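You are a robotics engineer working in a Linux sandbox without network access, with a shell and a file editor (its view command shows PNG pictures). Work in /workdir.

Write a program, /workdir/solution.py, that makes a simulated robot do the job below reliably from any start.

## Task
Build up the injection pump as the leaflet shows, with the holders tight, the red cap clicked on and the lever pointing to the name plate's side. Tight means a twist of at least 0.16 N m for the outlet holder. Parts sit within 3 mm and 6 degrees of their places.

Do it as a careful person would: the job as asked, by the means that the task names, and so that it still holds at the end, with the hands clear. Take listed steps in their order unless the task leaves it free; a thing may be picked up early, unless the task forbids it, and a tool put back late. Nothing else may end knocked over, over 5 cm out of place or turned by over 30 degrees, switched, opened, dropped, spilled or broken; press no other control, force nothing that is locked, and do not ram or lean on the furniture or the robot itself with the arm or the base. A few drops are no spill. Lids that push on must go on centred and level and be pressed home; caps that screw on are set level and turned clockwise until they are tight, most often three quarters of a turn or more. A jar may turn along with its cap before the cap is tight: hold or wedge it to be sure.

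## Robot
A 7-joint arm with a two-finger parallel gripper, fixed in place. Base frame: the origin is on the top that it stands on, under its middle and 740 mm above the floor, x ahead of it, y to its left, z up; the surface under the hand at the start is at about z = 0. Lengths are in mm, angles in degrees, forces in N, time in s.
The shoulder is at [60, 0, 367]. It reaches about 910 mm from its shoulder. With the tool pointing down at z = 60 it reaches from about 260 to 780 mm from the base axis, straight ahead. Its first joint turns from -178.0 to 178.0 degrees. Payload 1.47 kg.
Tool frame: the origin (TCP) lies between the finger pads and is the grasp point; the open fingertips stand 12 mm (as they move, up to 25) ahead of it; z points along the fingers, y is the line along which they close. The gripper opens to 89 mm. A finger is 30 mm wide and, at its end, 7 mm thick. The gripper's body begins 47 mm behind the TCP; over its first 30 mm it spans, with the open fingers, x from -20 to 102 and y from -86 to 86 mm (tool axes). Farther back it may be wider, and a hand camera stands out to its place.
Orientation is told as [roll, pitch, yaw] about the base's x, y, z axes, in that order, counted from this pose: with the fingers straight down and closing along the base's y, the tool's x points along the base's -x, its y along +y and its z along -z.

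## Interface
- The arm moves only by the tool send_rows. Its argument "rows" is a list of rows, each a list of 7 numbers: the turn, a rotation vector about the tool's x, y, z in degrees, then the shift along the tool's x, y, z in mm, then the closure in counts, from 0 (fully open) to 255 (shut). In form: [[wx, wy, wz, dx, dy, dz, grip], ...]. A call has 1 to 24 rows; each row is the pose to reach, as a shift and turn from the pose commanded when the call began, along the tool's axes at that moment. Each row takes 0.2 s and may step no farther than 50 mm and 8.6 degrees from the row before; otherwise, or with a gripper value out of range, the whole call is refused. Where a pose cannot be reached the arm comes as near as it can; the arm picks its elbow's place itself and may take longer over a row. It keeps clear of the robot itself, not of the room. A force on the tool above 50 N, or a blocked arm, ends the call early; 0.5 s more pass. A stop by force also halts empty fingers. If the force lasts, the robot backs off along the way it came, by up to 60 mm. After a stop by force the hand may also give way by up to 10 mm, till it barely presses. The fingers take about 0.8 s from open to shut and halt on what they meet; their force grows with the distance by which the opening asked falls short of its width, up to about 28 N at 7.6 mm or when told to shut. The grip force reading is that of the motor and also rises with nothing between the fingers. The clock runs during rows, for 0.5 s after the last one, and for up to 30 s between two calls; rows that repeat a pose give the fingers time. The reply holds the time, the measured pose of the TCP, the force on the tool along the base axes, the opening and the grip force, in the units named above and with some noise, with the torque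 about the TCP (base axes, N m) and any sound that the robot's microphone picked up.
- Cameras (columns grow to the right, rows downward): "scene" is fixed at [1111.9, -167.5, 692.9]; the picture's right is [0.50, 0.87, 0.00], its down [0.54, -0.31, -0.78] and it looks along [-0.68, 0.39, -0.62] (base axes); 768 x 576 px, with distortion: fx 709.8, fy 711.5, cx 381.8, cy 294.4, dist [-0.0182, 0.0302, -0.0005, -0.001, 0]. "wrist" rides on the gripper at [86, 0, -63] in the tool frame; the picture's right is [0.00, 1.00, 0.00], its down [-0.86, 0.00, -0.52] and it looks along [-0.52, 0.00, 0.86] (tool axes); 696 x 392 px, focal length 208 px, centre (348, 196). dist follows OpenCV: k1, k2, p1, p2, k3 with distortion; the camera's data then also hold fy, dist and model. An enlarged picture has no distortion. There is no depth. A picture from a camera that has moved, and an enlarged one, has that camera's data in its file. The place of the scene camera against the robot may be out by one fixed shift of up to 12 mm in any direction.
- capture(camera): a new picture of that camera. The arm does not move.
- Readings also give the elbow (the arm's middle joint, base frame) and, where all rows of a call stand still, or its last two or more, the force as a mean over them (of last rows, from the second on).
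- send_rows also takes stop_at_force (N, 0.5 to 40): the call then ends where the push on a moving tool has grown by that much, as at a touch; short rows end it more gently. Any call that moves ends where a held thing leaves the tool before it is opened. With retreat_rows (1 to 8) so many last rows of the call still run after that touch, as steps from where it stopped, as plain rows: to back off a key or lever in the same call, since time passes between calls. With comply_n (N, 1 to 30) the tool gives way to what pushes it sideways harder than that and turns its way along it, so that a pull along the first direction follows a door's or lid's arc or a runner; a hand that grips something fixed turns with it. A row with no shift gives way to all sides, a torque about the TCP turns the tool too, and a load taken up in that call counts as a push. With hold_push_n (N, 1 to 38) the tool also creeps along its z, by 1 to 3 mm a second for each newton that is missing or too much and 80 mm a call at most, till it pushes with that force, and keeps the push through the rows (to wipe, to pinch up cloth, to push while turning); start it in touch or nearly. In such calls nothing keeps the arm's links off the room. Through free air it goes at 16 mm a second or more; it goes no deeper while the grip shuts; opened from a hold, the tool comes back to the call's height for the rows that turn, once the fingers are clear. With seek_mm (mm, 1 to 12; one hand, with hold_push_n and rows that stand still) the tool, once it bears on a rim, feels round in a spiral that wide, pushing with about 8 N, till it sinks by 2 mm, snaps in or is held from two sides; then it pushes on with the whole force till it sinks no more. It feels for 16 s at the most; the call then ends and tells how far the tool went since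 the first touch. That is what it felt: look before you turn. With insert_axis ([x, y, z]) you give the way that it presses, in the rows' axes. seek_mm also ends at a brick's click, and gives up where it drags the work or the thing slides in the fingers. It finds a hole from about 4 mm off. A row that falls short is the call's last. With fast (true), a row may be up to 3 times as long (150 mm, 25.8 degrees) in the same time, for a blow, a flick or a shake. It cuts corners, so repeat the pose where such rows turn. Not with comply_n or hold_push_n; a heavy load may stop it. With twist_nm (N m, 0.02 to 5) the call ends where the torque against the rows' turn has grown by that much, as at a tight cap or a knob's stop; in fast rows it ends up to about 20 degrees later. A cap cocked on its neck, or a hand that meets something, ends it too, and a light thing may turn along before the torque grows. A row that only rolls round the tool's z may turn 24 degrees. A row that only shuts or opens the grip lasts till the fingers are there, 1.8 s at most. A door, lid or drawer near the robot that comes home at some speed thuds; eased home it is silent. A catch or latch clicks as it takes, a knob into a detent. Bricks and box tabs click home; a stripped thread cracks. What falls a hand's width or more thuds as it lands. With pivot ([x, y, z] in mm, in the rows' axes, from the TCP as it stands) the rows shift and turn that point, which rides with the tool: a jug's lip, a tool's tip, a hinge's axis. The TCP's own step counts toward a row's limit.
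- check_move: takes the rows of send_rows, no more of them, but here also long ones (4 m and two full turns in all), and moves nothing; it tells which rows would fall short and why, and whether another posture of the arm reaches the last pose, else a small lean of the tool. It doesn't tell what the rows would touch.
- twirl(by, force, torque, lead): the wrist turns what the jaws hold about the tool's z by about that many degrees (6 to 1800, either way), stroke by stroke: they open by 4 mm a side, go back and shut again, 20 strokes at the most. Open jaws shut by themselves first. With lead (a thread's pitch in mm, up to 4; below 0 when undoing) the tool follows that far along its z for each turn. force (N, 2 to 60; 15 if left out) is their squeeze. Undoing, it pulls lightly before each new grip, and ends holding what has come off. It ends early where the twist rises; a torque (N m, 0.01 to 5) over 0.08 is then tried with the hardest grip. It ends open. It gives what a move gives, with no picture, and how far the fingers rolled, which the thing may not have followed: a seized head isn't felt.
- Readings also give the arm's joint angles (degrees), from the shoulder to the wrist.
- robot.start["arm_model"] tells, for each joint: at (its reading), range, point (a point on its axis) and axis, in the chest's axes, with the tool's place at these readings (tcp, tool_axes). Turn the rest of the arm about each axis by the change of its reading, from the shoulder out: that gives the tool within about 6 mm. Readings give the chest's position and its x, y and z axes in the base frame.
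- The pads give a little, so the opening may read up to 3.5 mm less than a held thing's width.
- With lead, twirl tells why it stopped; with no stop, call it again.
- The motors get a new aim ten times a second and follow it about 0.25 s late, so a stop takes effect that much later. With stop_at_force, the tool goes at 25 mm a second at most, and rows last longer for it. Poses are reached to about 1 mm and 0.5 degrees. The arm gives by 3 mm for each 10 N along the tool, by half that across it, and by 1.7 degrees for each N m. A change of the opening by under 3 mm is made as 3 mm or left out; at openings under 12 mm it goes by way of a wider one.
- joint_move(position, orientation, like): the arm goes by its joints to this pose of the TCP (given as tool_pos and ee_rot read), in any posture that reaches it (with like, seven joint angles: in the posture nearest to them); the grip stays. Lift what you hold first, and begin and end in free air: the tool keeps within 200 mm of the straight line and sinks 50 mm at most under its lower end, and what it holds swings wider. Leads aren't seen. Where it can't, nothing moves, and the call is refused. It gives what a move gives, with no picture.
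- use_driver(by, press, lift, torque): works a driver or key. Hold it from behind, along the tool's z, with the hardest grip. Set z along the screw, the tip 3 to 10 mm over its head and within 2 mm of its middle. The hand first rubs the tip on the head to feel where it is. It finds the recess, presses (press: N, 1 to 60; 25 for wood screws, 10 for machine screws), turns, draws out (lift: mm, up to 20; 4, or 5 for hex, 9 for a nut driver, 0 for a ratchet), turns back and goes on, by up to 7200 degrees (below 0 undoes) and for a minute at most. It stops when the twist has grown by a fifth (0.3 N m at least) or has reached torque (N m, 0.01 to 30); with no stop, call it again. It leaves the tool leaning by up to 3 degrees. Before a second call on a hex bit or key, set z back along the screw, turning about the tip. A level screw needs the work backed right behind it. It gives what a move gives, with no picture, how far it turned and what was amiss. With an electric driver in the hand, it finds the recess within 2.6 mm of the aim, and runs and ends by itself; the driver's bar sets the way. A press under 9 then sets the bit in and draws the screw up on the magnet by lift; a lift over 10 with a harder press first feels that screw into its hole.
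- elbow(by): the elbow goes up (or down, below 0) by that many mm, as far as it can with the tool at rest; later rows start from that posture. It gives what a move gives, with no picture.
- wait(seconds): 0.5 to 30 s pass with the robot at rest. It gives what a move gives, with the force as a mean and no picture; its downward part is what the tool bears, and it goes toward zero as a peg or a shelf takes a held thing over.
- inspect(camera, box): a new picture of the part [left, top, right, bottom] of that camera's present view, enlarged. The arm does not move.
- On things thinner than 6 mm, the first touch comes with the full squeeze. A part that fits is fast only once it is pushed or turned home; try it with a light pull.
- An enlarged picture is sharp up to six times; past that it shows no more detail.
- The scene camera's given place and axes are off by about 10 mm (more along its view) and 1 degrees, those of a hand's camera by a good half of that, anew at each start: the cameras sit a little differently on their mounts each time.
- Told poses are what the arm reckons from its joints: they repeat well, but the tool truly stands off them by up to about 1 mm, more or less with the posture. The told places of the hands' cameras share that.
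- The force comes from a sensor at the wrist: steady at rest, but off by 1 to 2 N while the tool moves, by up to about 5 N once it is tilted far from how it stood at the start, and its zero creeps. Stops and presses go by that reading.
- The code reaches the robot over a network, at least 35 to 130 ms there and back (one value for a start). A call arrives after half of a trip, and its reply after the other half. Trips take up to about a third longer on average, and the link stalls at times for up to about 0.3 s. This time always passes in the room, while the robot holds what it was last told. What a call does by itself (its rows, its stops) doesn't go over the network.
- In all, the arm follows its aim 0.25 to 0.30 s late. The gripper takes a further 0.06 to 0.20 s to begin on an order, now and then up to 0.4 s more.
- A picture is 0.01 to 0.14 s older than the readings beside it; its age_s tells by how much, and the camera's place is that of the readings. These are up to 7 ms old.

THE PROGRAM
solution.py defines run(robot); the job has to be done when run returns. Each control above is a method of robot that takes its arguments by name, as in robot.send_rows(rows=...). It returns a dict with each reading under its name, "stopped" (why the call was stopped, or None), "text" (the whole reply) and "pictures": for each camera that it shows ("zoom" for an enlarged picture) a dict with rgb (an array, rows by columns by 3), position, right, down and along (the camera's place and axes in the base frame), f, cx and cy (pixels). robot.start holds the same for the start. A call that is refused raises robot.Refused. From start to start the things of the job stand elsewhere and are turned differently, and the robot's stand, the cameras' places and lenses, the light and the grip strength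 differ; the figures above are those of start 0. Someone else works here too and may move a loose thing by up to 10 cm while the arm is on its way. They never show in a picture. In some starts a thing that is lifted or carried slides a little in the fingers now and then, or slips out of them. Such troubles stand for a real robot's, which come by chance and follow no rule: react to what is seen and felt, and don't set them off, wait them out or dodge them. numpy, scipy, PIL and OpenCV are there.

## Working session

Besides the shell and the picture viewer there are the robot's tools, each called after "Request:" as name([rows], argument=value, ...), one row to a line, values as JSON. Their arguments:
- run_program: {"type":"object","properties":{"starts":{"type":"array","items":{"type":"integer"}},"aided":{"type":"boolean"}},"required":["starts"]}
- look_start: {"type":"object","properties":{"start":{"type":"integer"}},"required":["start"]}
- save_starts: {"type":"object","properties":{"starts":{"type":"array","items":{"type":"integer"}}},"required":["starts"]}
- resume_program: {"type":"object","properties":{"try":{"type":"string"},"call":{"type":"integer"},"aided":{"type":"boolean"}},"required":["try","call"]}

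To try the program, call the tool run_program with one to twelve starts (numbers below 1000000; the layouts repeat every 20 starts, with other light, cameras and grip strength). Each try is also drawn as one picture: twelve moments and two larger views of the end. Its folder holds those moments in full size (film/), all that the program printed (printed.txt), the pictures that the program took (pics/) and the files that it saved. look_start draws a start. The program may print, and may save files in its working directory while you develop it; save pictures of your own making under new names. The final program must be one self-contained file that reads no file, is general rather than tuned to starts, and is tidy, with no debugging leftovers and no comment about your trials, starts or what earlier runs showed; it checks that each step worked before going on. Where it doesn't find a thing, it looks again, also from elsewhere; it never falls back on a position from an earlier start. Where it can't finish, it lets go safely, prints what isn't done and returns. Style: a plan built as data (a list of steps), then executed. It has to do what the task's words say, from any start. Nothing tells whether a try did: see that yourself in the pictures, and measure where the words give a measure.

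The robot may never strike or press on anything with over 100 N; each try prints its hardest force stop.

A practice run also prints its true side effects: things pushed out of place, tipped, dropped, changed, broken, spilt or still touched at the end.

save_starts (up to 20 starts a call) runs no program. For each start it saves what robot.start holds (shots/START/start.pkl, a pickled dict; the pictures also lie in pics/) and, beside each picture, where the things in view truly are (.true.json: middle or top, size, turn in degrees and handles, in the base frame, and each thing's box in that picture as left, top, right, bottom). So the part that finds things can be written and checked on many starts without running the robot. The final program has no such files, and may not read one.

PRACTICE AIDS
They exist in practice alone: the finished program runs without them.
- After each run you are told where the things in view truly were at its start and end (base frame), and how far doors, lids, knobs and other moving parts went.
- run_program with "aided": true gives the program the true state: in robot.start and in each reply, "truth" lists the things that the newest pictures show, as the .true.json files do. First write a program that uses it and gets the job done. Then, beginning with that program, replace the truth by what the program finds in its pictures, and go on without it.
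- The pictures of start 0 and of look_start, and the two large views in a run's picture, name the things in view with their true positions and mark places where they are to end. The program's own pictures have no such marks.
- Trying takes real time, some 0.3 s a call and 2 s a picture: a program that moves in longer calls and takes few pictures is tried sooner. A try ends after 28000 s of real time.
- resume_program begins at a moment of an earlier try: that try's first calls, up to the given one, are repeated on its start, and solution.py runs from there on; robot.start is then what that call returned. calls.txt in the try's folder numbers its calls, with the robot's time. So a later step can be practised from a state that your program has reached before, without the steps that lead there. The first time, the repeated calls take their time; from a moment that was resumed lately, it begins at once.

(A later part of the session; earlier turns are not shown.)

```bash
cd /workdir && cat src/h_grips.py src/f_plan.py src/d_models.py
```

```text
# ------------------------------------------------------ choosing the grips

LIFT = 70.0           # the hand comes down on a part, and leaves with it, over this height
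LEAST_GAP = 0.8


@dataclass(eq=False)
class Hold:
    """A way to hold a part: the tool's pose in the part's axes."""
    cost: float
    tool: np.ndarray
    width: float


def pad_places(band, tilt):
    """Poses of the tool in the band's axes, with the pads further and less far over the band."""
    tip, facing = fingertip(band.width), turn("y", tilt) @ FINGERS_DOWN
    corners = carry(facing, grid((-PAD_HALF_WIDTH, PAD_HALF_WIDTH), [0], (tip - PAD_LENGTH, tip)))
    side = 1 if facing[0, 2] > -1e-6 else -1
    lowest, highest = corners[:, 2].min(), corners[:, 2].max()
    for past, low in grid((3.5, 5, 7, 10, 15, 20, 26), (-9, -6, -4, -1, 2, 4, 6, 10, 16)):
        along = band.span[0] + low - lowest if abs(tilt) <= 90 else band.span[1] - low - highest
        yield moved(facing, (side * (past - (side * corners[:, 0]).max()), 0, along))


@lru_cache(maxsize=None)
def holds(kind):
    """The holds in which the pads bear on a band and nothing else touches the part, the firmest first."""
    found = []
    for band in kind.bands:
        tip, jaws = fingertip(band.width), hand(band.width)
        axis = grid([0], [0], np.arange(*band.span, 0.5))
        for tilt in band.tilts:
            for place in pad_places(band, tilt):
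                x, _, z = carry(inv(place), axis).T
                touching = (abs(x) < PAD_HALF_WIDTH - 1) & (z < tip - 1) & (z > tip - PAD_LENGTH + 3)
                contact = 0.5 * touching.sum()
                if contact < min(15 if kind.heavy else 5, np.ptp(band.span) - 1):
                    continue
                for spin in band.spins:
                    tool = band.frame @ turn("z", spin) @ place
                    body = carry(inv(tool), kind.shape.surface(3.0))
                    gaps = jaws.distance(body, far=5)
                    if gaps.min() > -0.3 and (gaps[body[:, 2] < tip - PAD_LENGTH] > 2).all():
                        end_on = max(0, 1 - angle(tool[:3] @ (*EYE, 1) - kind.shape.middle, UP) / 30)
                        cost = ((60 if kind.heavy else 12) / contact + abs(x[touching].mean()) / 25 + 2.5 * end_on
                                + angle(tool[:3, 2], -UP) / 60 + (tip - z[touching].mean()) / 60 + band.price)
                        found.append(Hold(cost, tool, band.width))
    return sorted(found, key=lambda hold: hold.cost)


def pointing_at(point, spins, back):
    """Poses of the tool that point down at a point from so far back, upright and leaning every way."""
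    leans = np.array([turn("ZYZ", (bearing, lean, spin - bearing)) for lean in (0, 7, 12, 17, 22, 28)
                      for spin in spins for bearing in range(0, 360 if lean else 1, 30)])
    return shift(*point) @ leans @ FINGERS_DOWN @ shift(z=-back)


def way_up(tools):
    """The steepest way up along which the pads slide past what is between them."""
    across = tools[..., :3, 1]
    return unit(UP - across * across[..., 2:])


@dataclass
class Approach:
    """A working pose of the tool, and the posture in which the arm comes down to it."""
    cost: float
    tool: np.ndarray
    posture: np.ndarray
    opening: float
    rise: float

    @property
    def above(self):
        return moved(self.tool, self.rise * way_up(self.tool))


class Planner:
    """Finds how a part can be taken so that it can also be put where it is wanted."""

    def __init__(self, bench):
        self.bench, self.arm = bench, bench.arm
        self.failed, self.slid = [], []
        self.ruled_out = set()  # pairs of a hold and a part or goal that it does not suit, as things stand

    def gaps(self, tools, width, opening, rise, obstacles):
        """For each working pose, the hand's gaps above the bench and from things at several heights over it."""
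        corners = np.vstack([Shape(piece).corners for size in (width, opening) for piece in hand(size).pieces])
        gaps = [np.where((tools[:, 2, 2] < 0.1) & (way_up(tools)[:, 2] > 0.7), carry(tools, corners)[..., 2].min(1), 0)]
        for height, size in ((0, opening), (0, width), (12, opening), (25, opening), (45, opening), (rise, opening)):
            live = np.min(gaps, 0) > LEAST_GAP
            gaps.append(np.zeros(len(tools)))
            if live.any():
                gaps[-1][live] = self.arm.room(moved(tools[live], height * way_up(tools[live])), size, obstacles)
        return np.array(gaps)

    def approaches(self, tools, extra, width, rise, part=None, spare=0.4):
        """For each row of a table of working poses, the best approach to one of them, or None.

        Spare, from 0 to 1, is how much room is kept for what is not known yet.
        """
        flat, obstacles = tools.reshape(-1, 4, 4), self.bench.obstacles(but=part)
        above, costs = moved(flat, rise * way_up(flat)), np.full(len(flat), np.inf)
        openings, efforts, postures = np.zeros(len(flat)), np.zeros(len(flat)), np.zeros((len(flat), 7))
        for slack, price in ((11, 0), (5, 1)) if width else ((0, 0),):
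            wanting = np.repeat(costs.reshape(tools.shape[:2]).min(1) > 2.5, tools.shape[1])
            rated, opening = np.flatnonzero(wanting & np.isfinite(efforts)), min(round(width + slack), int(FULL_OPENING))
            if not len(rated):
                break
            gaps = self.gaps(flat[rated], width, opening, rise, obstacles)
            cost = price + (1.2 / np.maximum(gaps, 0.1)).sum(0) + (angle(flat[rated, :3, 2], -UP) / 65) ** 2
            better = (gaps.min(0) > LEAST_GAP + spare) & (cost < costs[rated])
            if len(live := rated[better]):
                postures[live], efforts[live] = self.arm.postures_for(above[live], [flat[live]], spare)
                costs[live], openings[live] = np.where(np.isfinite(efforts[live]), cost[better], np.inf), opening
        costs += efforts / 500 + np.broadcast_to(extra, tools.shape[:2]).ravel()
        for other, price in self.failed:
            apart = norm(flat - other, axis=1)
            costs[(apart[:, 3] < 25) & (apart[:, :3].max(1) < 0.2)] += price
        best = costs.reshape(tools.shape[:2]).argmin(1) + tools.shape[1] * np.arange(len(tools))
        return [Approach(costs[at], flat[at], postures[at], openings[at], rise) if np.isfinite(costs[at]) else None
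                for at in best]

    def deliveries(self, kind, tools, width, goal, part=None):
        """For each pose of the tool in the part's axes, the best approach that takes the part to the goal."""
        places = [(moved(pose @ spin, drop * UP), drop / 8 + (drop / 6) ** 2) for pose in goal.poses
                  for spin in kind.turns for drop in goal.drops]
        poses, extra = map(np.array, zip(*places))
        return self.approaches(poses @ tools[:, None], extra, width, goal.rise, part, goal.spare if part else 0)

    def pickup(self, part, goal, without=None):
        """The cheapest approach to a part from which it can be taken to the goal, and the width gripped."""
        kind, without, best, better_than = part.kind, without or part, None, np.inf
        for width in (band.width for band in kind.bands):
            listed = [hold for hold in holds(kind)
                      if hold.width == width and self.ruled_out.isdisjoint([(hold, part), (hold, goal)])]
            size = 8 if kind.round else 60
            for batch in (listed[first:first + size] for first in range(0, len(listed), size)):
                if batch[0].cost + 2 > better_than:
                    break
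                tools = np.array([hold.tool for hold in batch])
                picks = self.approaches(part.pose @ kind.turns @ tools[:, None], 0, width, LIFT, without)
                self.ruled_out.update((hold, part) for hold, pick in zip(batch, picks) if not pick)
                live = [at for at, pick in enumerate(picks) if pick]
                for at, put in zip(live, self.deliveries(kind, tools[live], width, goal, without) if live else []):
                    if not put:
                        self.ruled_out.add((batch[at], goal))
                    elif (cost := batch[at].cost + picks[at].cost + put.cost) < better_than:
                        best, better_than = (replace(picks[at], cost=cost), width), cost
        return best

    def open_holds(self, part):
        """Some poses of the tool at a part that the bench itself leaves free, and the width that they grip."""
        for width in (band.width for band in part.kind.bands):
            listed = np.array([hold.tool for hold in holds(part.kind) if hold.width == width])
            tools = (part.pose @ part.kind.turns @ listed[::7, None]).reshape(-1, 4, 4)
            tools = tools[self.gaps(tools, width, width, LIFT, [])[0] > LEAST_GAP]
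            if len(tools):
                return tools, width
        raise Trouble(f"the {part.kind.name} cannot be gripped as it lies")

    def strokes(self, part):
        """Shifts that slide a part, with little rolling, to where it can be gripped; the best first."""
        axis, body = part.pose[:3, 2], carry(part.pose, part.shape.surface())
        lying, obstacles, rated = abs(axis[2]) < 0.9, self.bench.obstacles(but=part), []
        tools, width = self.open_holds(part)
        for spin, length in grid(range(0, 360, 15 if lying else 30), (20, 40, 70, 110, 160, 210)):
            stroke = length * turn("z", spin)[:3, :3] @ (unit(axis * (1, 1, 0)) if lying else (1, 0, 0))
            rolling = abs(np.sin(np.radians(spin))) if lying else 0
            path = body + spaced(0, 1, 10 / length)[:, None, None] * stroke
            on_bench = BENCH_TOP.distance(carry(inv(self.bench.pump.pose), path[-1] * (1, 1, 0)) - 15 * UP).max() < -14
            gaps = distance(obstacles, path + 2 * UP).min(1)
            if on_bench and gaps.min() > min(gaps[0], 2) - 1:
                pick, = self.approaches(moved(tools, stroke)[None], 0, width, LIFT, part, spare=1)
                if pick:
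                    repeats = sum(angle(stroke, earlier) < 30 for earlier in self.slid)
                    rated.append((pick.cost + repeats - gaps[-1] / 15 + length * (0.005 + 0.03 * rolling), stroke))
        return [stroke for _, stroke in sorted(rated, key=lambda pair: pair[0])]

    def sweep(self, thing, tools, opening, strokes):
        """An approach to one of the tool's poses at a thing, and the first stroke that it can make from there."""
        obstacles = self.bench.obstacles(but=thing)
        for stroke in strokes:
            usable = tools
            for share in spaced(0, 1, 40 / norm(stroke)):
                if len(usable):
                    usable = usable[self.arm.room(moved(usable, share * stroke - 4 * UP), opening, obstacles) > 1.5]
            if len(usable):
                usable = usable[np.isfinite(self.arm.postures_for(usable, [moved(usable, stroke)], 0)[1])]
            approach, = self.approaches(usable[None], 0, opening, LIFT, thing) if len(usable) else [None]
            if approach:
                return replace(approach, opening=opening), stroke

    def drag(self, part):
        """A sweep that slides a part under the fingertips; they straddle a part that could roll."""
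        axis, band, strokes = part.pose[:3, 2], part.kind.bands[0], self.strokes(part)
        if abs(axis[2]) < 0.9:
            spot, opening = part.pose[:3] @ (0, 0, np.mean(band.span), 1), round(0.55 * band.width)
            tools = pointing_at(spot, heading(axis) + np.array([0, 180]), fingertip(opening) + 0.42 * band.width)
        else:
            spot, opening = (*part.pose[:2, 3], carry(part.pose, part.shape.corners)[:, 2].max()), 0
            tools = pointing_at(spot, range(0, 360, 20), fingertip(opening))
        for aside in ([0], [-7, 7], [-13, 13]):
            if sweep := self.sweep(part, np.vstack([tools @ shift(x) for x in aside]), opening, strokes):
                return sweep

    def push_block(self, part):
        """A sweep that pushes the block a little away from a part close beside it."""
        block = self.bench.block
        place = carry(inv(block.pose), part.middle[None])[0]
        apart = (np.clip(place, BLOCK.low, BLOCK.high) - place)[:2]
        axis = abs(apart).argmax()
        frame = block.pose @ turn("z", 90 * axis + 180 * (apart[axis] < 0))
        way, body = frame[:3, 0], carry(block.pose, BLOCK.surface())
        others = [thing for thing in self.bench.obstacles(but=block)
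                  if thing is not part and not (thing.kind and thing.middle[2] > BLOCK.high[2])]
        strokes = [length * way for length in (44, 34, 26) if distance(others, body + length * way).min() > 1]
        for tip in carry(frame, grid([-BLOCK.high[axis] - 25], (0, -25, 25), (34, 40))) if 1 < norm(apart) < 60 else []:
            sweep = self.sweep(block, pointing_at(tip, heading(way) + np.array([0, 180]), fingertip(0)), 0, strokes)
            if sweep:
                return sweep


@dataclass(eq=False)
class Goal:
    """Poses for a part, any of which will do; it may be let go from the heights in drops."""
    poses: list
    drops: tuple = (0,)
    rise: float = LIFT
    spare: float = 1.0  # how much room is kept there while the part is not in the hand yet


# ------------------------------------------------------------------ the job

@dataclass(eq=False)
class Step:
    """One part to fit. Its seat is in the pump's axes; finish tells what is done to it there."""
    name: str
    kind: Kind
    seat: np.ndarray
    finish: str = "nothing"


PLAN = [Step(f"{kind.name} {number}", kind, shift(*port, height), finish)
        for kind, height, finish in ((ELEMENT, 68.7, "nothing"), (VALVE, 111.7, "nothing"), (SPRING, 132.7, "nothing"),
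                                     (HOLDER, 100, "tighten"))
        for number, port in enumerate(PORTS, 1)]
PLAN += [Step("lever", LEVER, shift(*SHAFT, 71) @ turn("z", -90)),
         Step("red cap", CAP, shift(*NECK, 70.6), "press"),
         Step("dipstick", DIPSTICK, shift(*DIPSTICK_HOLE, 28))]
# ------------------------------------------------- the pump and its bench
# Pump axes: the origin is on the bench under the middle port, x points to the
# governor's end, and the name plate is on the side of -y.

PORTS = [(-58, 0), (0, 0), (58, 0)]
NECK, SHAFT, DIPSTICK_HOLE = (128, 20), (128, -22), (-112, 0)
PUMP = Shape(
    Box((-130, 154), (-57, 57), (0, 6)), Box((-84, 92), (-35, 35), (6, 55)), Box((-87, 87), (-23, 23), (55, 94)),
    Box((-76, 76), (-28, -23), (60, 88)), Box((92, 150), (-41, 41), (6, 66)), Box((-132, -90), (-24, 24), (6, 66)),
    Box((-146, -132), (-24, 24), (10, 58)),
    *(cylinder(5.5, 6, 11, (x, y)) for x in (-120.5, 143.5) for y in (-47, 47)),
    *(Lathe([(0, 94), (13.5, 94), (13.5, 104.8), (12.3, 106), (9.25, 106), (8.25, 105), (0, 105)], port)
      for port in PORTS),
    Lathe([(0, 66), (14.5, 66), (14.5, 70.6), (10, 70.6), (10, 79.8), (8.8, 81), (6.4, 81), (0, 76)], NECK),
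    cylinder(9, 66, 71, SHAFT, exact=True), Box((124, 132), (-26, -18), (71, 85.7), exact=True),
    Lathe([(0, 65), (4.87, 66), (0, 66)], DIPSTICK_HOLE))
PUMP_MARKS = Shape(*(piece for piece in PUMP.pieces if piece.exact))
BENCH_TOP = Box((-240, 440), (-425, 330), (-30, 0))
NEIGHBOUR = Shape(Box((-460, -243), (-80, 30), (0, 8)), Box((-440, -252), (-72, 22), (0, 105)),
                  *(Box((-660, -220), (108 + 0.6 * z, 420), (z, z + 30)) for z in range(0, 270, 30)),
                  Box((-900, 900), (420, 900), (0, 900)))
SHEET = Shape(Box((-210, 210), (0, 297), (-1, 0), exact=True))
SHEET_AND_PROP = Shape(Box((-213, 213), (-1.5, 300), (-60, 2)), Box((-213, 213), (60, 200), (-170, -60)))
SHEET_LEAN = shift(z=11) @ turn("x", 59)


def ring_mark(radius, height, at):
    return Lathe([(0, height - 0.5), (radius, height), (0, height)], at)


BLOCK = Shape(Box((-75, 75), (-95, 95), (0, 46), exact=True), ring_mark(4, 46, (0, -75)),
              *(ring_mark(9, 46, (x, 75)) for x in (-50, 0, 50)))
WOOD = (0.25, -0.33)


# --------------------------------------------------------------- the parts
# Every part has its origin at its lower end and z upward, as it sits in the pump.

@dataclass(eq=False)
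class Band:
    """A place to grip: the pads close along the frame's y and touch along its z, over the span."""
    width: float
    span: tuple
    frame: np.ndarray = field(default_factory=shift)
    spins: tuple = (0,)
    tilts: range = range(-180, 180, 15)
    price: float = 0.0  # for a grip that is less sure than it looks


@dataclass(eq=False)
class Kind:
    name: str
    shape: Shape
    tint: tuple          # log(red / green) and log(blue / green), less those of the bench
    rests: list          # its pose in each way in which it lies or stands, the usual one first
    bands: list
    drops: tuple         # from these heights above its seat it is guided home
    entry: float         # this high above its seat it first meets the pump
    round: bool = True
    heavy: bool = False
    coiled: bool = False  # its outline does not show how it leans
    odds: float = 0.6     # how a match with one of its unusual rests counts against one with the usual
    accent: object = None  # a small piece whose colour gives the part away

    @property
    def turns(self):
        """The turns about its own axis that leave it looking the same."""
        return np.array([turn("z", spin) for spin in range(0, 360 if self.round else 1, 15)])

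    def shows_turn(self, rest):
        """Whether it looks different at this rest once it is turned on the spot."""
        return not self.round or abs(rest[2, 2]) < 0.999


def resting(tilt, height, roll=0):
    return shift(z=height) @ turn("xy", (roll, tilt))


def end_to_end(length, lean):
    """The grip on both ends of a part that lies with its top this many degrees below the level."""
    frame = shift(z=length / 2) @ turn("x", 90 + lean)
    return Band(length + 0.4, (-2, 2), frame, range(0, 360, 180), range(-60, 61, 10))


ELEMENT = Kind(
    "pumping element",
    Shape(Lathe([(0, 0), (4, 0), (4, 11), (8, 11), (8, 37.5), (11.5, 37.5), (11.5, 51.4), (10.9, 52), (5.75, 52),
                 (4.75, 51), (4.75, 41), (0, 41)])),
    (0, 0), [resting(0, 0), resting(180, 52), resting(82.5, 6.5)],
    [Band(23, (37.5, 51.4)), Band(16, (11, 37.5))], drops=(0, 4, 9, 15), entry=38)
COPPER_RING = Kind("sealing ring", Shape(Lathe([(11.5, 9.8), (11.5, 11.2)])), (0.7, -0.25), [], [], drops=(), entry=0)
VALVE = Kind(
    "delivery valve",
    Shape(Lathe([(0, 0), (4.4, 0), (4.4, 9), (11.5, 9), (11.5, 12), (11.5, 20.4), (10.9, 21), (4.7, 21), (4.7, 30.5),
                 (3.2, 32), (0, 32)])),
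    (0, 0), [resting(90, 11.5), resting(51.7, 3.4), resting(124, 21), resting(0, 0), resting(180, 32)],
    [Band(23, (9, 20.4))], drops=(0, 2, 4), entry=9, accent=COPPER_RING)
SPRING = Kind(
    "delivery spring", Shape(Lathe([(5.2, 0.7), (7.7, 0.7), (7.7, 21.5), (5.2, 21.5), (5.2, 0.7)])),
    (-0.35, 0.4), [resting(0, 0), resting(90, 7.8)], [Band(15.6, (0, 21))], drops=(0, 2, 4), entry=11, coiled=True)
HOLDER = Kind(
    "outlet holder",
    Shape(Lathe([(0, 30), (13.85, 30), (13.85, 1), (14.85, 0), (16.8, 0), (16.8, 39), (14.8, 41), (0, 41)]),
          cylinder(15.3, 41, 68), Lathe([(0, 68), (6.9, 68), (6.9, 77), (5.5, 80), (0, 80)])),
    (0.1, -0.42), [resting(96.6, 21), resting(90, 16.8), resting(0, 0)],
    [Band(33.6, (0, 39)), end_to_end(80, 6.6)], drops=(0,), entry=54, heavy=True)
CAP = Kind(
    "red cap", Shape(Lathe([(0, 15), (10, 15), (10, 0), (14.5, 0), (14.5, 17), (12.5, 19), (0, 19)])),
    (0.7, 0), [resting(0, 0), resting(180, 19), resting(90, 14.5)], [Band(29, (0, 17))], drops=(0, 2), entry=11, odds=2)
LEVER = Kind(
    "lever",
    Shape(Lathe([(0, 0.3), (11, 0.3), (11, 12.9), (10.4, 13.5), (0, 13.5)]),
          Box((-4.8, 4.8), (-4.8, 4.8), (13.4, 13.5), exact=True),
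          Box((9, 44.8), (-5, 5), (1, 6), exact=True), Box((9, 43.8), (-4, 4), (0, 7), exact=True),
          cylinder(3, 7, 12, (40, 0)), Lathe([(0, 12.15), (4.8, 12.45), (3, 16), (0, 16)], (40, 0))),
    (0, 0), [resting(0, 0), resting(182.7, 14), resting(7.8, 11, roll=90), resting(7.8, 11, roll=-90)],
    [Band(22, (0, 13), spins=range(0, 360, 30), tilts=range(-45, 46, 15)),
     Band(10, (-14, 14), shift(28, 0, 3.5) @ turn("y", 90), range(0, 360, 180)),
     Band(56.6, (1, 12), shift(16.9), (-97, -83, 83, 97), price=4)], drops=(0, 3, 6), entry=16, round=False)
DIPSTICK = Kind(
    "dipstick",
    Shape(Lathe([(0, 0), (1.8, 0), (3, 1.2), (0, 1.2)]), cylinder(3, 1.2, 38),
          Lathe([(0, 38), (8, 38), (8, 41), (6.5, 41), (6.5, 62), (4.5, 64), (0, 64)])),
    (0.2, -1.15), [resting(93.7, 10.2), resting(0, 8), resting(180, 64)],
    [Band(13, (43, 62)), Band(6, (2, 36)), end_to_end(64, 3.7)], drops=(0, 2), entry=38)
KINDS = [ELEMENT, VALVE, SPRING, HOLDER, CAP, LEVER, DIPSTICK]
STATIONS = [(kind, shift(x, y, z)) for kind, y, z in ((VALVE, 25, 37), (SPRING, -25, 46)) for x in (-50, 0, 50)]
```

```bash
cd /workdir && cat src/a_geometry.py src/e_camera.py; cat t95.py t76.py t44.py
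```

```text
"""Builds up the in-line injection pump as its leaflet shows.

Every thing is a solid model. The models' edges are matched to pictures of the
wrist camera to find, measure and check the parts, and the same models keep the
hand and the arm clear of the room. Lengths are in mm, angles in degrees, and a
pose is a 4 x 4 matrix in the robot's base frame.
"""
from contextlib import contextmanager
from dataclasses import dataclass, field, replace
from functools import lru_cache
from itertools import product, takewhile

import cv2
import numpy as np
from numpy.linalg import inv, norm
from scipy.optimize import least_squares
from scipy.spatial.transform import Rotation

UP = np.array([0.0, 0.0, 1.0])
FINGERS_DOWN = np.diag([-1.0, 1.0, -1.0, 1.0])


class Trouble(Exception):
    """A step did not work out; it may be tried again."""


# ------------------------------------------------------------------ poses

def shift(x=0.0, y=0.0, z=0.0):
    pose = np.eye(4)
    pose[:3, 3] = x, y, z
    return pose


def turn(axes, degrees):
    pose = np.eye(4)
    pose[:3, :3] = Rotation.from_euler(axes, degrees, degrees=True).as_matrix()
    return pose


def twist(six):
    """The pose for a shift (first three numbers) and a rotation vector, or the poses for a list of them."""
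    six = np.array(six, float)
    pose = np.tile(np.eye(4), six.shape[:-1] + (1, 1))
    pose[..., :3, 3] = six[..., :3]
    pose[..., :3, :3] = Rotation.from_rotvec(six[..., 3:], degrees=True).as_matrix()
    return pose


def between(start, end):
    """The shift and rotation vector from one pose to another, in the first one's axes."""
    step = inv(start) @ end
    return np.r_[step[:3, 3], Rotation.from_matrix(step[:3, :3]).as_rotvec(degrees=True)]


def moved(poses, by):
    poses = np.array(poses)
    poses[..., :3, 3] += by
    return poses


def carry(poses, points):
    """Points as they stand after one pose, or after each of many."""
    return points @ poses[..., :3, :3].swapaxes(-1, -2) + poses[..., None, :3, 3]


def unit(vectors):
    return vectors / (norm(vectors, axis=-1, keepdims=True) + 1e-12)


def angle(a, b):
    return np.degrees(np.arccos(np.clip(np.sum(unit(a) * unit(b), -1), -1, 1)))


def heading(vector):
    return np.degrees(np.arctan2(vector[..., 1], vector[..., 0]))


def grid(*axes):
    return np.stack(np.meshgrid(*axes, indexing="ij"), -1).reshape(-1, len(axes)).astype(float)


def spaced(low, high, spacing):
    return np.linspace(low, high, int(np.ceil(abs(high - low) / spacing)) + 1)


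# ----------------------------------------------------------------- solids

class Box:
    """A box along the axes. Only exact pieces are used to measure a pose."""

    def __init__(self, x, y, z, exact=False):
        self.low, self.high = np.sort(np.array([x, y, z], float)).T
        self.exact = exact

    def distance(self, points):
        out = np.maximum(self.low - points, points - self.high)
        return norm(np.maximum(out, 0), axis=-1) + np.minimum(out.max(-1), 0)

    def surface(self, spacing):
        points = grid(*(spaced(a, b, spacing) for a, b in zip(self.low, self.high)))
        return points[self.distance(points) > -1e-6]

    def edges(self, eye, spacing):
        for axis in range(3):
            values = list(zip(self.low, self.high))
            ticks = spaced(*values[axis], spacing)
            values[axis] = (ticks[1:] + ticks[:-1]) / 2
            points = grid(*values)
            yield points, np.tile(np.eye(3)[axis], (len(points), 1))


class Lathe:
    """An outline of (radius, height) pairs, turned about an upright axis."""
    CELL = 0.1

    def __init__(self, outline, at=(0, 0), exact=True):
        self.outline = np.array(outline, float)
        self.foot = np.array([*at, 0.0])
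        self.exact = exact
        radius, bottom, top = self.outline[:, 0].max(), self.outline[:, 1].min(), self.outline[:, 1].max()
        self.low = self.foot + (-radius, -radius, bottom)
        self.high = self.foot + (radius, radius, top)
        self.corner = np.array([0, bottom - 1])
        self.last_cell = np.round(np.array([radius + 1, top - bottom + 2]) / self.CELL)
        inside = np.zeros(self.last_cell[::-1].astype(int) + 1, np.uint8)
        cv2.fillPoly(inside, [np.round((self.outline - self.corner) / self.CELL).astype(np.int32)], 1)
        self.field = self.CELL * (cv2.distanceTransform(1 - inside, cv2.DIST_L2, 5)
                                  - cv2.distanceTransform(inside, cv2.DIST_L2, 5) + inside)

    def distance(self, points):
        x, y, z = np.moveaxis(points - self.foot, -1, 0)
        wanted = (np.stack([np.hypot(x, y), z], -1) - self.corner) / self.CELL
        cell = np.clip(wanted, 0, self.last_cell)
        index = (cell + 0.5).astype(int)
        value, beyond = self.field[index[..., 1], index[..., 0]], norm(wanted - cell, axis=-1) * self.CELL
        return np.where(beyond > 0, np.hypot(np.maximum(value - 1, 0), beyond + 1), value)

    def ring(self, radius, height, spacing):
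        turns = spaced(0, 2 * np.pi, min(spacing / max(radius, 0.1), 0.6))[1:] + 0.03
        out = np.c_[np.cos(turns), np.sin(turns), 0 * turns]
        return self.foot + radius * out + height * UP, np.cross(UP, out)

    def surface(self, spacing):
        return np.vstack([self.ring(*(a + share * (b - a)), spacing)[0]
                          for a, b in zip(self.outline, self.outline[1:])
                          for share in spaced(0, 1, spacing / norm(b - a))[1:]])

    def edges(self, eye, spacing):
        x, y, _ = eye - self.foot
        for radius, height in self.outline:
            if radius:
                yield self.ring(radius, height, spacing)
        for (radius, bottom), (other, top) in zip(self.outline, self.outline[1:]):
            if radius == other and top - bottom > 2.5 and np.hypot(x, y) > radius:
                heights = spaced(bottom + 0.5, top - 0.5, spacing)
                for side in (-1, 1):
                    limb = np.arctan2(y, x) + side * np.arccos(radius / np.hypot(x, y))
                    yield (self.foot + grid([radius * np.cos(limb)], [radius * np.sin(limb)], heights),
                           np.tile(UP, (len(heights), 1)))


def cylinder(radius, bottom, top, at=(0, 0), exact=False):
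    return Lathe([(0, bottom), (radius, bottom), (radius, top), (0, top)], at, exact)


class Placed:
    """A piece set at a pose within a larger shape."""

    def __init__(self, piece, pose):
        self.piece, self.pose, self.exact = piece, pose, piece.exact
        corners = carry(pose, grid(*zip(piece.low, piece.high)))
        self.low, self.high = corners.min(0), corners.max(0)

    def distance(self, points):
        return self.piece.distance(carry(inv(self.pose), points))

    def surface(self, spacing):
        return carry(self.pose, self.piece.surface(spacing))

    def edges(self, eye, spacing):
        for points, along in self.piece.edges(carry(inv(self.pose), eye[None])[0], spacing):
            yield carry(self.pose, points), along @ self.pose[:3, :3].T


class Shape:
    """A union of boxes and lathed pieces."""
    FAR = 30.0

    def __init__(self, *pieces):
        self.pieces = pieces
        self.low = np.min([piece.low for piece in pieces], 0)
        self.high = np.max([piece.high for piece in pieces], 0)
        self.middle = (self.low + self.high) / 2
        self.radius = norm(self.high - self.low) / 2
        self.corners = grid(*zip(self.low, self.high))

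    def distance(self, points, far=FAR):
        """Signed distances of a list of points, capped at far."""
        result = np.full(len(points), far)
        for piece in self.pieces:
            near = within(points, piece.low - far, piece.high + far)
            result[near] = np.minimum(result[near], piece.distance(points[near]))
        return result

    @lru_cache(maxsize=None)
    def surface(self, spacing=5.0):
        return np.vstack([piece.surface(spacing) for piece in self.pieces])

    def edges(self, eye, spacing, exact):
        """The edge points that show from the eye, and the edges' directions there."""
        found = [edge for piece in self.pieces if piece.exact or not exact for edge in piece.edges(eye, spacing)]
        points, along = (np.vstack(column) for column in zip(*found))
        shown = ~hidden(points, eye, [Thing(self, np.eye(4))], min(2 * self.radius, 120))
        return points[shown], along[shown]


def within(points, low, high):
    """The numbers of the points that lie in a box."""
    index = np.flatnonzero((points[:, 2] < high[2]) & (points[:, 2] > low[2]))
    for axis in (0, 1):
        values = points[index, axis]
        index = index[(values > low[axis]) & (values < high[axis])]
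    return index


@dataclass(eq=False)
class Thing:
    shape: Shape
    pose: np.ndarray
    kind: object = None

    @property
    def middle(self):
        return carry(self.pose, self.shape.middle[None])[0]


def distance(things, points, far=Shape.FAR):
    """For points in an array of any form, the distance to the nearest thing."""
    flat = points.reshape(-1, 3)
    result = np.full(len(flat), far)
    for thing in things:
        corners = carry(thing.pose, thing.shape.corners)
        near = within(flat, corners.min(0) - far, corners.max(0) + far)
        if len(near):
            local = carry(inv(thing.pose), flat[near])
            result[near] = np.minimum(result[near], thing.shape.distance(local, far))
    return result.reshape(points.shape[:-1])


def hidden(points, eye, things, reach):
    """Which points have one of the things on their way to the eye."""
    steps = np.r_[0.4, 0.9, 1.6, 2.6, np.arange(4, max(reach, 5), 3.0)]
    rays = points[:, None] + steps[:, None] * unit(eye - points)[:, None]
    return (distance(things, rays, far=0.5) < -0.15).any(1)


# ------------------------------------------------------- the wrist camera

def camera_pose(picture):
    pose = shift(*picture["position"])
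    pose[:3, :3] = np.transpose([picture["right"], picture["down"], picture["along"]])
    return pose


class Camera:
    """Takes the wrist camera to where it sees a place well, and takes enlarged pictures."""
    AIM = 14.0  # from the tool's axis to the middle of the view that the fingers leave free

    def __init__(self, arm):
        self.arm = arm
        self.whole = View(arm.reading["pictures"]["wrist"], camera_pose(arm.reading["pictures"]["wrist"]))
        self.mount = self.told_mount = inv(arm.pose) @ self.whole.pose
        self.gains = np.ones(3)

    def picture(self, point, radius):
        """An enlarged picture of what lies within a radius of the point."""
        self.arm.rest()
        whole, pose = self.whole, self.arm.pose @ self.mount
        ball = point + radius * unit(grid(*[(-1, 0, 1)] * 3))
        pixels = np.clip(whole.project(carry(whole.pose @ inv(pose), ball)), 0, whole.size)
        half = np.clip((np.ptp(pixels, axis=0) / whole.size).max(), 1 / 6, 1) * whole.size / 2
        centre = np.clip((pixels.min(0) + pixels.max(0)) / 2, half, whole.size - half)
        box = np.r_[centre - half, centre + half].tolist()
        return View(self.arm.robot.inspect(camera="wrist", box=box)["pictures"]["zoom"], pose, self.gains)

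    def balance(self, points):
        """Takes out the colour cast, given a table of points that are mostly on something grey."""
        view = self.picture(points.mean((0, 1)), 120)
        grey = np.median(view.colours(points)[view.shows(points)], 0) / self.gains
        self.gains = grey.mean() / grey

    def viewpoints(self, point, away, slant):
        """Poses of the tool from which the camera sees the point at this slant and distance."""
        back = shift(z=away) @ turn("y", self.AIM) @ FINGERS_DOWN @ shift(*-self.mount[:3, 3])
        return np.array([shift(*point) @ turn("ZYZ", (bearing, slant, spin)) @ back
                         for bearing in (range(0, 360, 45) if slant else [0]) for spin in range(0, 360, 45)])

    def face(self, point, away, covers=(), unlike=(), slants=(0, 17, 34, 48), side=np.zeros(3)):
        """Goes where nothing covers the point, and tells whether it could.

        It prefers to look from the given side, with the tool turned far from its poses in unlike.
        """
        around = point + 12 * grid((-1, 0, 1), (-1, 0, 1), [0])
        around = around[distance(covers, around) > 3]
        for slant in slants:
            tools = self.viewpoints(point, away, slant)
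            tools = tools[self.arm.room(tools, self.arm.width, self.arm.obstacles()) > 20]
            tools = tools[[not hidden(around, eye, covers, 0.8 * away).any() for eye in (tools @ self.mount)[:, :3, 3]]]
            if not len(tools):
                continue
            postures, costs = self.arm.postures_for(tools)
            costs -= [6 * min((norm(between(other, tool)[3:]) for other in unlike), default=0) for tool in tools]
            costs -= 3 * ((tools @ self.mount)[:, :3, 3] - point) @ side
            for best in np.argsort(costs)[:3]:
                if np.isfinite(costs[best]) and self.arm.travel(tools[best], postures[best]):
                    return True
        return False

    def calibrate(self, tools, seen):
        """Finds the true mount from poses of the tool and the pump's poses before the camera there.

        Gives the pump's pose and how well the sights agree on it.
        """
        marks = np.array([(*DIPSTICK_HOLE, 66), (*PORTS[0], 106), (*PORTS[2], 106), (*NECK, 81), (*SHAFT, 85)], float)
        first = tools[0] @ self.mount @ seen[0]
        level = shift(*first[:2, 3]) @ turn("z", heading(first[:, 0]))
        leeway = np.r_[10, 10, 15, 1, 1, 1, 50, 50, 0.7, 0.1, 0.1, 10]

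        def misfit(change):
            sighted = np.array(tools) @ self.told_mount @ twist(change[:6]) @ seen
            return np.r_[carry(sighted - level @ twist(change[6:]), marks).ravel(), change / leeway]

        fit = least_squares(misfit, np.zeros(12), loss="soft_l1")
        self.mount = self.told_mount @ twist(fit.x[:6])
        return level @ twist(fit.x[6:]), np.sqrt(np.mean(fit.fun[:-12] ** 2))


def green_spots(scene):
    """Places where the scene camera sees green standing out, the likeliest first."""
    ticks = np.arange(-800, 801, 4.0)
    places = grid(ticks, ticks, [55]).reshape(len(ticks), -1, 3)
    plan = scene.colours(places)
    red, green, blue = np.moveaxis(np.log((plan + 8) / (cv2.medianBlur(plan.astype(np.uint8), 75) + 8.0)), -1, 0)
    off_axis = norm(places - scene.onto(scene.centre, places[0, 0]), axis=-1)
    weight = np.clip((np.minimum(green - red, green - blue) - 0.04) / 0.1, 0, 1) * (green < 0) * scene.shows(places)
    weight *= np.exp(-(off_axis / 600) ** 2) * (abs(norm(places, axis=-1) - 500) < 300)
    for _ in range(3):
        spot = places[np.unravel_index(cv2.GaussianBlur(weight, (0, 0), 15).argmax(), weight.shape)]
        for _ in range(3):
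            near = norm(places - spot, axis=-1) < 170
            spot = np.average(places[near], 0, weight[near] + 1e-9)
        weight[near] = 0
        yield spot


from t44 import *
run='047_start426'
f,b,a=at_call(run,'state659',659);d=pickle.load(open('runs/%s/state659.pkl'%run,'rb'))
calls=[632,636,648,652,764,768,778,788,798,802,878,882,1079];ims=[]
parts=[Placed(piece,inv(b.pump.pose)@part.pose) for part in b.fitted.values() for piece in part.shape.pieces];S=Shape(*PUMP.pieces,*parts)
for v in pictures(run,d['mount'],only=calls):
    if v.call not in calls: continue
    v.image=(v.image*d['gains']).astype(np.float32);a.reading=[r for n,k,r in f.rec[:v.call+1] if 'tool_pos' in r][-1]
    others=[t for t in b.covers(but=b.pump) if t not in b.fitted.values()]
    s0,p0=refine([v],S,b.pump.pose,(1,1,.7,.05,.05,.1),others)
    t=time.time();g=likeliest(v,S,about_middle(S,b.pump.pose,twist(grid(steps_to(6,.6),steps_to(6,.6),[0],[0],[0],[0]))),others);t=time.time()-t
    s1,p1=refine([v],S,g,(1,1,.7,.05,.05,.1),others)
    print(v.call,'%.2f'%s0,between(b.pump.pose,p0)[:3].round(1),'| %.2f'%s1,between(b.pump.pose,p1)[:3].round(1),'%.2f s'%t,a.posture.round())
    if v.call in (632,764,768,878): ims.append(overlay(v,[Thing(S,b.pump.pose)],k=1))
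sheet(ims,2,k=.95)
from t44 import *
def test(run,st,cs,P,floor,kinds=KINDS,drop=20):
    f,b,a=at_call(run,st,1);V={v.call:v for v in pictures(run,b.camera.mount,cs)};P=np.array(P,float)
    b.loose=[p for p in b.loose if norm(p.middle-P)>drop]
    for c in cs:
        if c not in V: continue
        a.reading=[r for n,k,r in f.rec[:c+1] if 'tool_pos' in r][-1];v=V[c];v.image*=b.camera.gains.astype(np.float32);LOG.clear();t0=time.time()
        part=b.identify(v,P,floor,kinds);print(run[4:],c,'slant %.0f'%angle(v.eye-P,UP),part and (part.kind.name,part.middle.round(1),'%.0f'%angle(part.pose[:3,2],UP)),['%s %.0f e%.2f w%.1f'%(p.kind.name[-5:],angle(p.pose[:3,2],UP),s.edges,w) for pt,p,s,clear,w in sorted(LOG,key=lambda l:-l[4])[:4]],'%.1f'%(time.time()-t0))
    return V
if __name__=='__main__':
    V=test('040_start400','state623',(620,623,627,633,636),(632,366,62),46)
    V=test('040_start402','state564',(561,564,568,640,643),(614,340,62),46)
    V=test('040_start402','state228',(214,),(458,188,9),0)
    V=test('040_start400','state417',(351,),(437,91,9),0)
from t29 import *
def at_call(run,st,call):
    d=pickle.load(open('runs/%s/%s.pkl'%(run,st),'rb'));R=Replay(run);b=Bench(R);b.pump=Thing(PUMP,d['pump']);b.block=Thing(BLOCK,d['block']);b.camera.mount=d['mount'];b.camera.gains=d['gains']
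    b.leaflet=Thing(SHEET_AND_PROP,d['sheet']);b.scenery=[Thing(NEIGHBOUR,d['pump'])];b.loose=[Thing(KINDS[k].shape,p,KINDS[k]) for k,p in d['loose']]
    b.fitted={PLAN[i]:Thing(PLAN[i].kind.shape,p,PLAN[i].kind) for i,p in d.get('fitted',[])}
    rec=[e for e in R.rec if not isinstance(e[2],str)]
    b.arm.reading=[r for n,k,r in rec[:call+1] if 'tool_pos' in r][-1];f=Fitter(b);f.done={PLAN[i] for i in d['done']};f.rec=rec
    return f,b,b.arm
if __name__=='__main__':
  for st,call in (('state527',528),('state556',557)):
    f,b,a=at_call('026_start137',st,call);step=PLAN[13];kind=CAP;part=[p for p in b.loose if p.kind is CAP][0]
    ap,w=f.planner.pickup(part,Goal([b.pump.pose@step.seat],sorted({0,kind.drop/2,kind.drop}),kind.entry+22))
    ends=np.array([a.posture,ap.posture]);print(ends.round(),a.body_room(ends),a.link_room(ends),ap.above[:3,3],a.pose[:3,3])
    for route in a.routes(ap.posture):
        legs=list(zip([ends[0]]+route,route));print(np.array([a.leg_room(*l,ends) for l in legs]),end=' ')
    print()
```

```bash
cd /workdir && cat src/b_vision.py; cat exp.py dbg.py res.py
```

```text
# ----------------------------------------------------------------- vision

class View:
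    """A picture and the pose of its camera (x right, y down, z along)."""

    def __init__(self, picture, pose, gains=1.0):
        self.pose, self.eye, self.focal = pose, pose[:3, 3], picture["f"]
        self.centre = np.array([picture["cx"], picture["cy"]]) - 0.5
        self.image = cv2.GaussianBlur((picture["rgb"] * gains).astype(np.float32), (0, 0), 0.8)
        self.size = np.array(self.image.shape[1::-1])

    def project(self, points):
        local = (points - self.eye) @ self.pose[:3, :3]
        return self.focal * local[..., :2] / np.maximum(local[..., 2:], 1) + self.centre

    def scale(self, point):
        """Pixels to the mm at a point."""
        return self.focal / max((point - self.eye) @ self.pose[:3, 2], 1)

    def shows(self, points, border=3):
        pixels = self.project(points)
        return ((pixels > border) & (pixels < self.size - border)).all(-1)

    def onto(self, pixels, point):
        """Where the rays of pixels meet the level of a point."""
        rays = np.insert((pixels - self.centre) / self.focal, 2, 1, -1) @ self.pose[:3, :3].T
        return self.eye + rays * (point - self.eye)[2] / rays[..., 2:]

    def colours(self, points, image=None):
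        """What the picture, or another image of its size, holds at a table of points."""
        image = self.image if image is None else image
        return cv2.remap(image, self.project(points).astype(np.float32), None, cv2.INTER_LINEAR)

    def sees(self, points, covers):
        """Which of the points lie in the picture with nothing in front of them."""
        shown = self.shows(points)
        if shown.any():
            depth = min(norm(points[shown] - self.eye, axis=1).min() - 40, 200)
            shown[shown] = ~hidden(points[shown], self.eye, covers, depth)
        return shown

    def silhouettes(self, things):
        mask = np.zeros(self.image.shape[:2], np.float32)
        for thing in things:
            for piece in thing.shape.pieces:
                points = carry(thing.pose, piece.surface(max(4, norm(piece.high - piece.low) / 12)))
                points = points[(points - self.eye) @ self.pose[:3, 2] > 25]
                if len(points):
                    cv2.fillConvexPoly(mask, cv2.convexHull(np.round(self.project(points)).astype(np.int32)), 1)
        return mask

    def patch(self, point, cell, half, tint, thinning=0):
        """Maps of the edges and of a tint round a point, in cells of so many mm; and their zoom."""
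        zoom = 1 / (cell * self.scale(point))
        warp, size = np.c_[zoom * np.eye(2), half - zoom * self.project(point)], (2 * half + 1,) * 2
        image = cv2.warpAffine(cv2.GaussianBlur(self.image, (0, 0), 0.6 / zoom), warp, size,
                               borderMode=cv2.BORDER_REPLICATE)
        maps = np.dstack([edge_directions(image, thinning), likeness(image, tint) if tint else np.zeros(size)])
        inside = cv2.warpAffine(np.ones(self.image.shape[:2], np.float32), warp, size)
        return (maps * inside[..., None]).astype(np.float32), zoom

    def outline(self, shape, pose, spacing, exact):
        """A shape's visible edge points in its own axes, their pixels, and the edges' normals there."""
        points, along = shape.edges(carry(inv(pose), self.eye[None])[0], spacing, exact)
        pixels = self.project(carry(pose, points))
        tangents = unit(self.project(carry(pose, points + 0.05 * along)) - pixels)
        cells = np.round(pixels / (spacing * self.scale(pose[:3, 3])))
        kept = slice(None) if exact else np.unique(cells, axis=0, return_index=True)[1]
        return points[kept], pixels[kept], tangents[kept, ::-1] * (1, -1)

    def edges_across(self, pixels, normals, reach):
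        """How far along each normal the nearest clear edge lies, and whether there is one."""
        steps = np.arange(-int(reach) - 2, int(reach) + 3)
        profile = 0
        for aside in (-1.5, 0, 1.5):
            at = pixels[:, None] + steps[:, None] * normals[:, None] + aside * (normals[:, None, ::-1] * (1, -1))
            profile = profile + cv2.remap(self.image, at.astype(np.float32), None, cv2.INTER_LINEAR,
                                          borderMode=cv2.BORDER_REPLICATE) / 3
        slope = norm(profile[:, 2:] - profile[:, :-2], axis=2) / 2
        before, here, after = slope[:, :-2], slope[:, 1:-1], slope[:, 2:]
        peaks = np.where((here >= before) & (here >= after), here * np.exp(-(steps[2:-2] / reach) ** 2), 0)
        best = np.arange(len(pixels)), peaks.argmax(1)
        between_pixels = 0.5 * (before - after) / np.minimum(before - 2 * here + after, -1e-6)
        return steps[2:-2][best[1]] + between_pixels[best], peaks[best] > 1.5


def edge_directions(patch, thinning=0):
    """For each pixel, the doubled angle of the edge there as a vector that grows to 1 with its contrast.

    Thinning weakens smooth shading against sharp edges.
    """
    dx, dy = (cv2.Sobel(patch, cv2.CV_32F, *order, scale=1 / 8) for order in ((1, 0), (0, 1)))
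    xx, yy, xy = (dx * dx).sum(2), (dy * dy).sum(2), (dx * dy).sum(2)
    grain, around = np.percentile((xx + yy)[::3, ::3], 30), cv2.GaussianBlur(xx + yy, (0, 0), 1.2)
    return np.dstack([xx - yy, 2 * xy]) / (xx + yy + 6 + 6 * min(grain, 3) + thinning * around)[..., None]


def doubled(normals):
    return np.c_[normals[:, 0] ** 2 - normals[:, 1] ** 2, 2 * normals.prod(1), np.zeros(len(normals))]


def likeness(image, tint):
    """How near each pixel comes to a tint, from 0 to 1."""
    logs = np.log(image + 4)
    return np.exp(-(norm(logs[..., ::2] - logs[..., 1:2] - tint, axis=-1) / (0.14 + 0.42 * norm(tint))) ** 2)


def search(view, shape, poses, reach, cell, tint=None, tinted=None):
    """Slides the shape in each of the poses along the level; gives the best score and the pose with it.

    The score tells how well the edges agree and, with a tint, how much of the shape or its tinted piece has it.
    """
    middle = Thing(shape, poses[0]).middle
    inner, slack = int(1.3 * shape.radius / cell) + 3, int(reach / cell) + 1
    maps, zoom = view.patch(middle, cell, inner + slack, tint)
    anchor, best = view.project(middle), (-1, poses[0])
    for pose in poses:
        _, pixels, normals = view.outline(shape, pose, 2 * cell, exact=False)
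        body = carry(pose, (tinted or shape).surface()) if tint else middle[None]
        body = view.project(body[~hidden(body, view.eye, [Thing(shape, pose)], 8)] if tinted else body)
        template = np.zeros((2 * inner + 1, 2 * inner + 1, 3), np.float32)
        for at, weights in ((pixels, doubled(normals)), (body, np.tile([0, 0, 0.5], (len(body), 1)))):
            column, row = np.clip(np.round(zoom * (at - anchor)).astype(int) + inner, 0, 2 * inner).T
            np.add.at(template, (row, column), weights / len(at))
        _, score, _, place = cv2.minMaxLoc(cv2.matchTemplate(maps, template, cv2.TM_CCORR))
        if score > best[0]:
            spot = Thing(shape, pose).middle
            found = view.onto(view.project(spot) + (np.array(place) - slack) / zoom, spot)
            best = score, moved(pose, found - spot)
    return best


@dataclass
class Evidence:
    """What a picture says about a part that is thought to be there."""
    shown: float = 0.0    # the share of its edges that can be seen
    length: float = 0.0   # their length
    edges: float = 0.0    # how well the picture's edges follow them, up to 1
    colour: float = 0.0   # how much of it has its colour, up to 1


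def evidence(view, part, covers, cell=0.7):
    points, pixels, normals = view.outline(part.shape, part.pose, 1.5, exact=False)
    body = carry(part.pose, part.shape.surface(4.0))
    shown, body = view.sees(carry(part.pose, points), covers), body[view.sees(body, covers)]
    if shown.sum() < 10 or not len(body):
        return Evidence()
    half = int(1.4 * part.shape.radius / cell)
    maps, zoom = view.patch(part.middle, cell, half, part.kind.tint)
    on_edges, on_body = (cv2.remap(maps, (zoom * (at[None] - view.project(part.middle)) + half).astype(np.float32),
                                   None, cv2.INTER_LINEAR)[0] for at in (pixels[shown], view.project(body)))
    return Evidence(shown.mean(), 1.5 * shown.sum(), (on_edges * doubled(normals[shown])).sum(1).mean(),
                    on_body[:, 2].mean())


def likeliest(view, shape, poses, covers, cell=0.6):
    """Of many poses close to the first, the one whose edges the picture follows best."""
    points, _, normals = view.outline(shape, poses[0], 1.5, exact=True)
    shown = view.sees(carry(poses[0], points), covers)
    if shown.sum() < 10:
        return poses[0]
    middle, half = Thing(shape, poses[0]).middle, int((1.4 * shape.radius + 20) / cell)
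    maps, zoom = view.patch(middle, cell, half, None, thinning=6)
    at = zoom * (view.project(carry(poses, points[shown])) - view.project(middle)) + half
    scores = (cv2.remap(maps, at.astype(np.float32), None, cv2.INTER_LINEAR) * doubled(normals[shown])).sum(-1)
    return poses[scores.mean(1).argmax()]


def steps_to(limit, step):
    """Values from 0 out to the limit on either side."""
    return np.array(sorted(np.arange(-(limit // step), limit // step + 1) * step, key=abs))


def best_of(rated):
    """The best of some pairs of a score and what it is for."""
    return max(rated, key=lambda pair: pair[0], default=(0, None))


def about_middle(shape, pose, changes, axes=np.eye(4)):
    """The pose after each of the changes, which act along the given axes at the shape's middle."""
    frame = moved(axes, Thing(shape, pose).middle - axes[:3, 3])
    return frame @ np.array(changes) @ inv(frame) @ pose


def refine(views, shape, pose, leeway, covers=(), axes=np.eye(4), reaches=(1.5, 0.9, 0.5, 0.3)):
    """Fits a pose to the pictures' edges; gives the share of the shape's edges that were found, and the pose.

    Leeway tells how far the pose may be off: three shifts and three turns along the given axes.
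    """
    prior = np.diag(np.array(leeway, float) ** -2)
    change, fitted, share = np.zeros(6), pose, 0.0
    for reach in reaches:
        nudged = about_middle(shape, pose, [twist(change + 0.01 * nudge) for nudge in np.eye(6)], axes)
        rows = []
        for view in views:
            scale = view.scale(Thing(shape, pose).middle)
            points, pixels, normals = view.outline(shape, fitted, max(1.2, 3 / scale), exact=True)
            shown = view.sees(carry(fitted, points), covers)
            if shown.any():
                points, pixels, normals = points[shown], pixels[shown], normals[shown]
                offsets, found = view.edges_across(pixels, normals, max(1.5, reach * scale))
                slopes = ((view.project(carry(nudged, points)) - pixels) * normals).sum(-1).T / 0.01
                rows.append(np.c_[np.c_[slopes, offsets] / max(0.4, reach * scale / 3), found])
        if sum(map(len, rows)) < 20:
            return 0.0, pose
        rows = np.vstack(rows)
        slopes, offsets, found, step = rows[:, :6], rows[:, 6], rows[:, 7], np.zeros(6)
        for _ in range(8):
            weighted = slopes.T * found / (1 + (offsets - slopes @ step) ** 2) * min(1, 40 / len(rows))
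            step = np.linalg.solve(weighted @ slopes + prior, weighted @ offsets - prior @ change)
        change = change + step
        fitted = about_middle(shape, pose, [twist(change)], axes)[0]
        share = float(np.mean(found * (abs(offsets - slopes @ step) < 2)))
    return share, fitted


_run=run
def run(robot):
    import time
    robot=Recorder(robot);NOTE.update(f=open('log.txt','w'),robot=robot);t0=time.time();old=Handler.plan_move
    def plan_move(self,*a):
        if time.time()-t0>3600: raise RuntimeError('wall clock')
        t=time.time();r=old(self,*a)
        if time.time()-t>40: note('SLOW plan %.0f s'%(time.time()-t))
        return r
    Handler.plan_move=plan_move
    _run(robot)
    note('wall %.0f s'%(time.time()-t0))
LOG=[]
NOTE={'f':None,'robot':None}
def note(*a):
    r=NOTE['robot'];line=('%4d '%r.n if r else '')+' '.join(map(str,a))
    if NOTE['f']: NOTE['f'].write(line+'\n');NOTE['f'].flush()
    else: print(line)
def snap(f):
    import pickle
    b=f.bench;r=NOTE['robot']
    if r is None: return
    pickle.dump(dict(mount=b.camera.mount,gains=b.camera.gains,pump=b.pump.pose,block=b.block.pose if b.block else None,sheet=b.leaflet.pose,loose=[(KINDS.index(p.kind),p.pose) for p in b.loose],
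      fitted=[(PLAN.index(s),t.pose) for s,t in b.fitted.items()],done=[PLAN.index(s) for s in f.done],opening=f.arm.opening),open('state%d.pkl'%r.n,'wb'))
    import os,shutil
    if not os.path.exists('bench.pkl'): shutil.copy('state%d.pkl'%r.n,'bench.pkl');note('loose',len(b.loose))
def revive(robot,first,d):
    now=robot.start;first['pictures']['wrist']['rgb']=np.zeros((392,696,3),np.uint8);robot.start=first
    robot=Recorder(robot);NOTE.update(f=open('log.txt','w'),robot=robot)
    b=Bench(robot);b.arm.reading=robot.wait(seconds=.5);b.pump=Thing(PUMP,d['pump']);b.block=Thing(BLOCK,d['block']);b.camera.mount=d['mount'];b.camera.gains=d['gains']
    b.leaflet=Thing(SHEET_AND_PROP,d['sheet']);b.scenery=[Thing(NEIGHBOUR,d['pump'])];b.loose=[Thing(KINDS[k].shape,p,KINDS[k]) for k,p in d['loose']]
    b.fitted={PLAN[i]:Thing(PLAN[i].kind.shape,p,PLAN[i].kind) for i,p in d.get('fitted',[])};b.arm.opening=d.get('opening',0)
    f=Fitter(b);f.done={PLAN[i] for i in d.get('done',[])};_pk.dump(d,open('bench.pkl','wb'));return f
"""python res.py RUN STATEFILE [body.py] -> builds solution.py that resumes with that state"""
import pickle,sys,os,glob
run,st=sys.argv[1:3];first=pickle.load(open('runs/%s/record.pkl'%run,'rb'))[2]
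first={k:v for k,v in first.items() if k!='text'};first['pictures']={'wrist':{k:v for k,v in first['pictures']['wrist'].items() if k!='rgb'}}
d=pickle.load(open('runs/%s/%s.pkl'%(run,st),'rb'))
body=open(sys.argv[3]).read() if len(sys.argv)>3 else "    f.work();print('done',len(f.done))\n"
open('exp2.py','w').write('def run(robot):\n    f=revive(robot,*_pk.loads(%r));b=f.bench;a=f.arm;robot=a.robot\n'%pickle.dumps((first,d))+body)
os.system('sh build.sh exp2.py')
```

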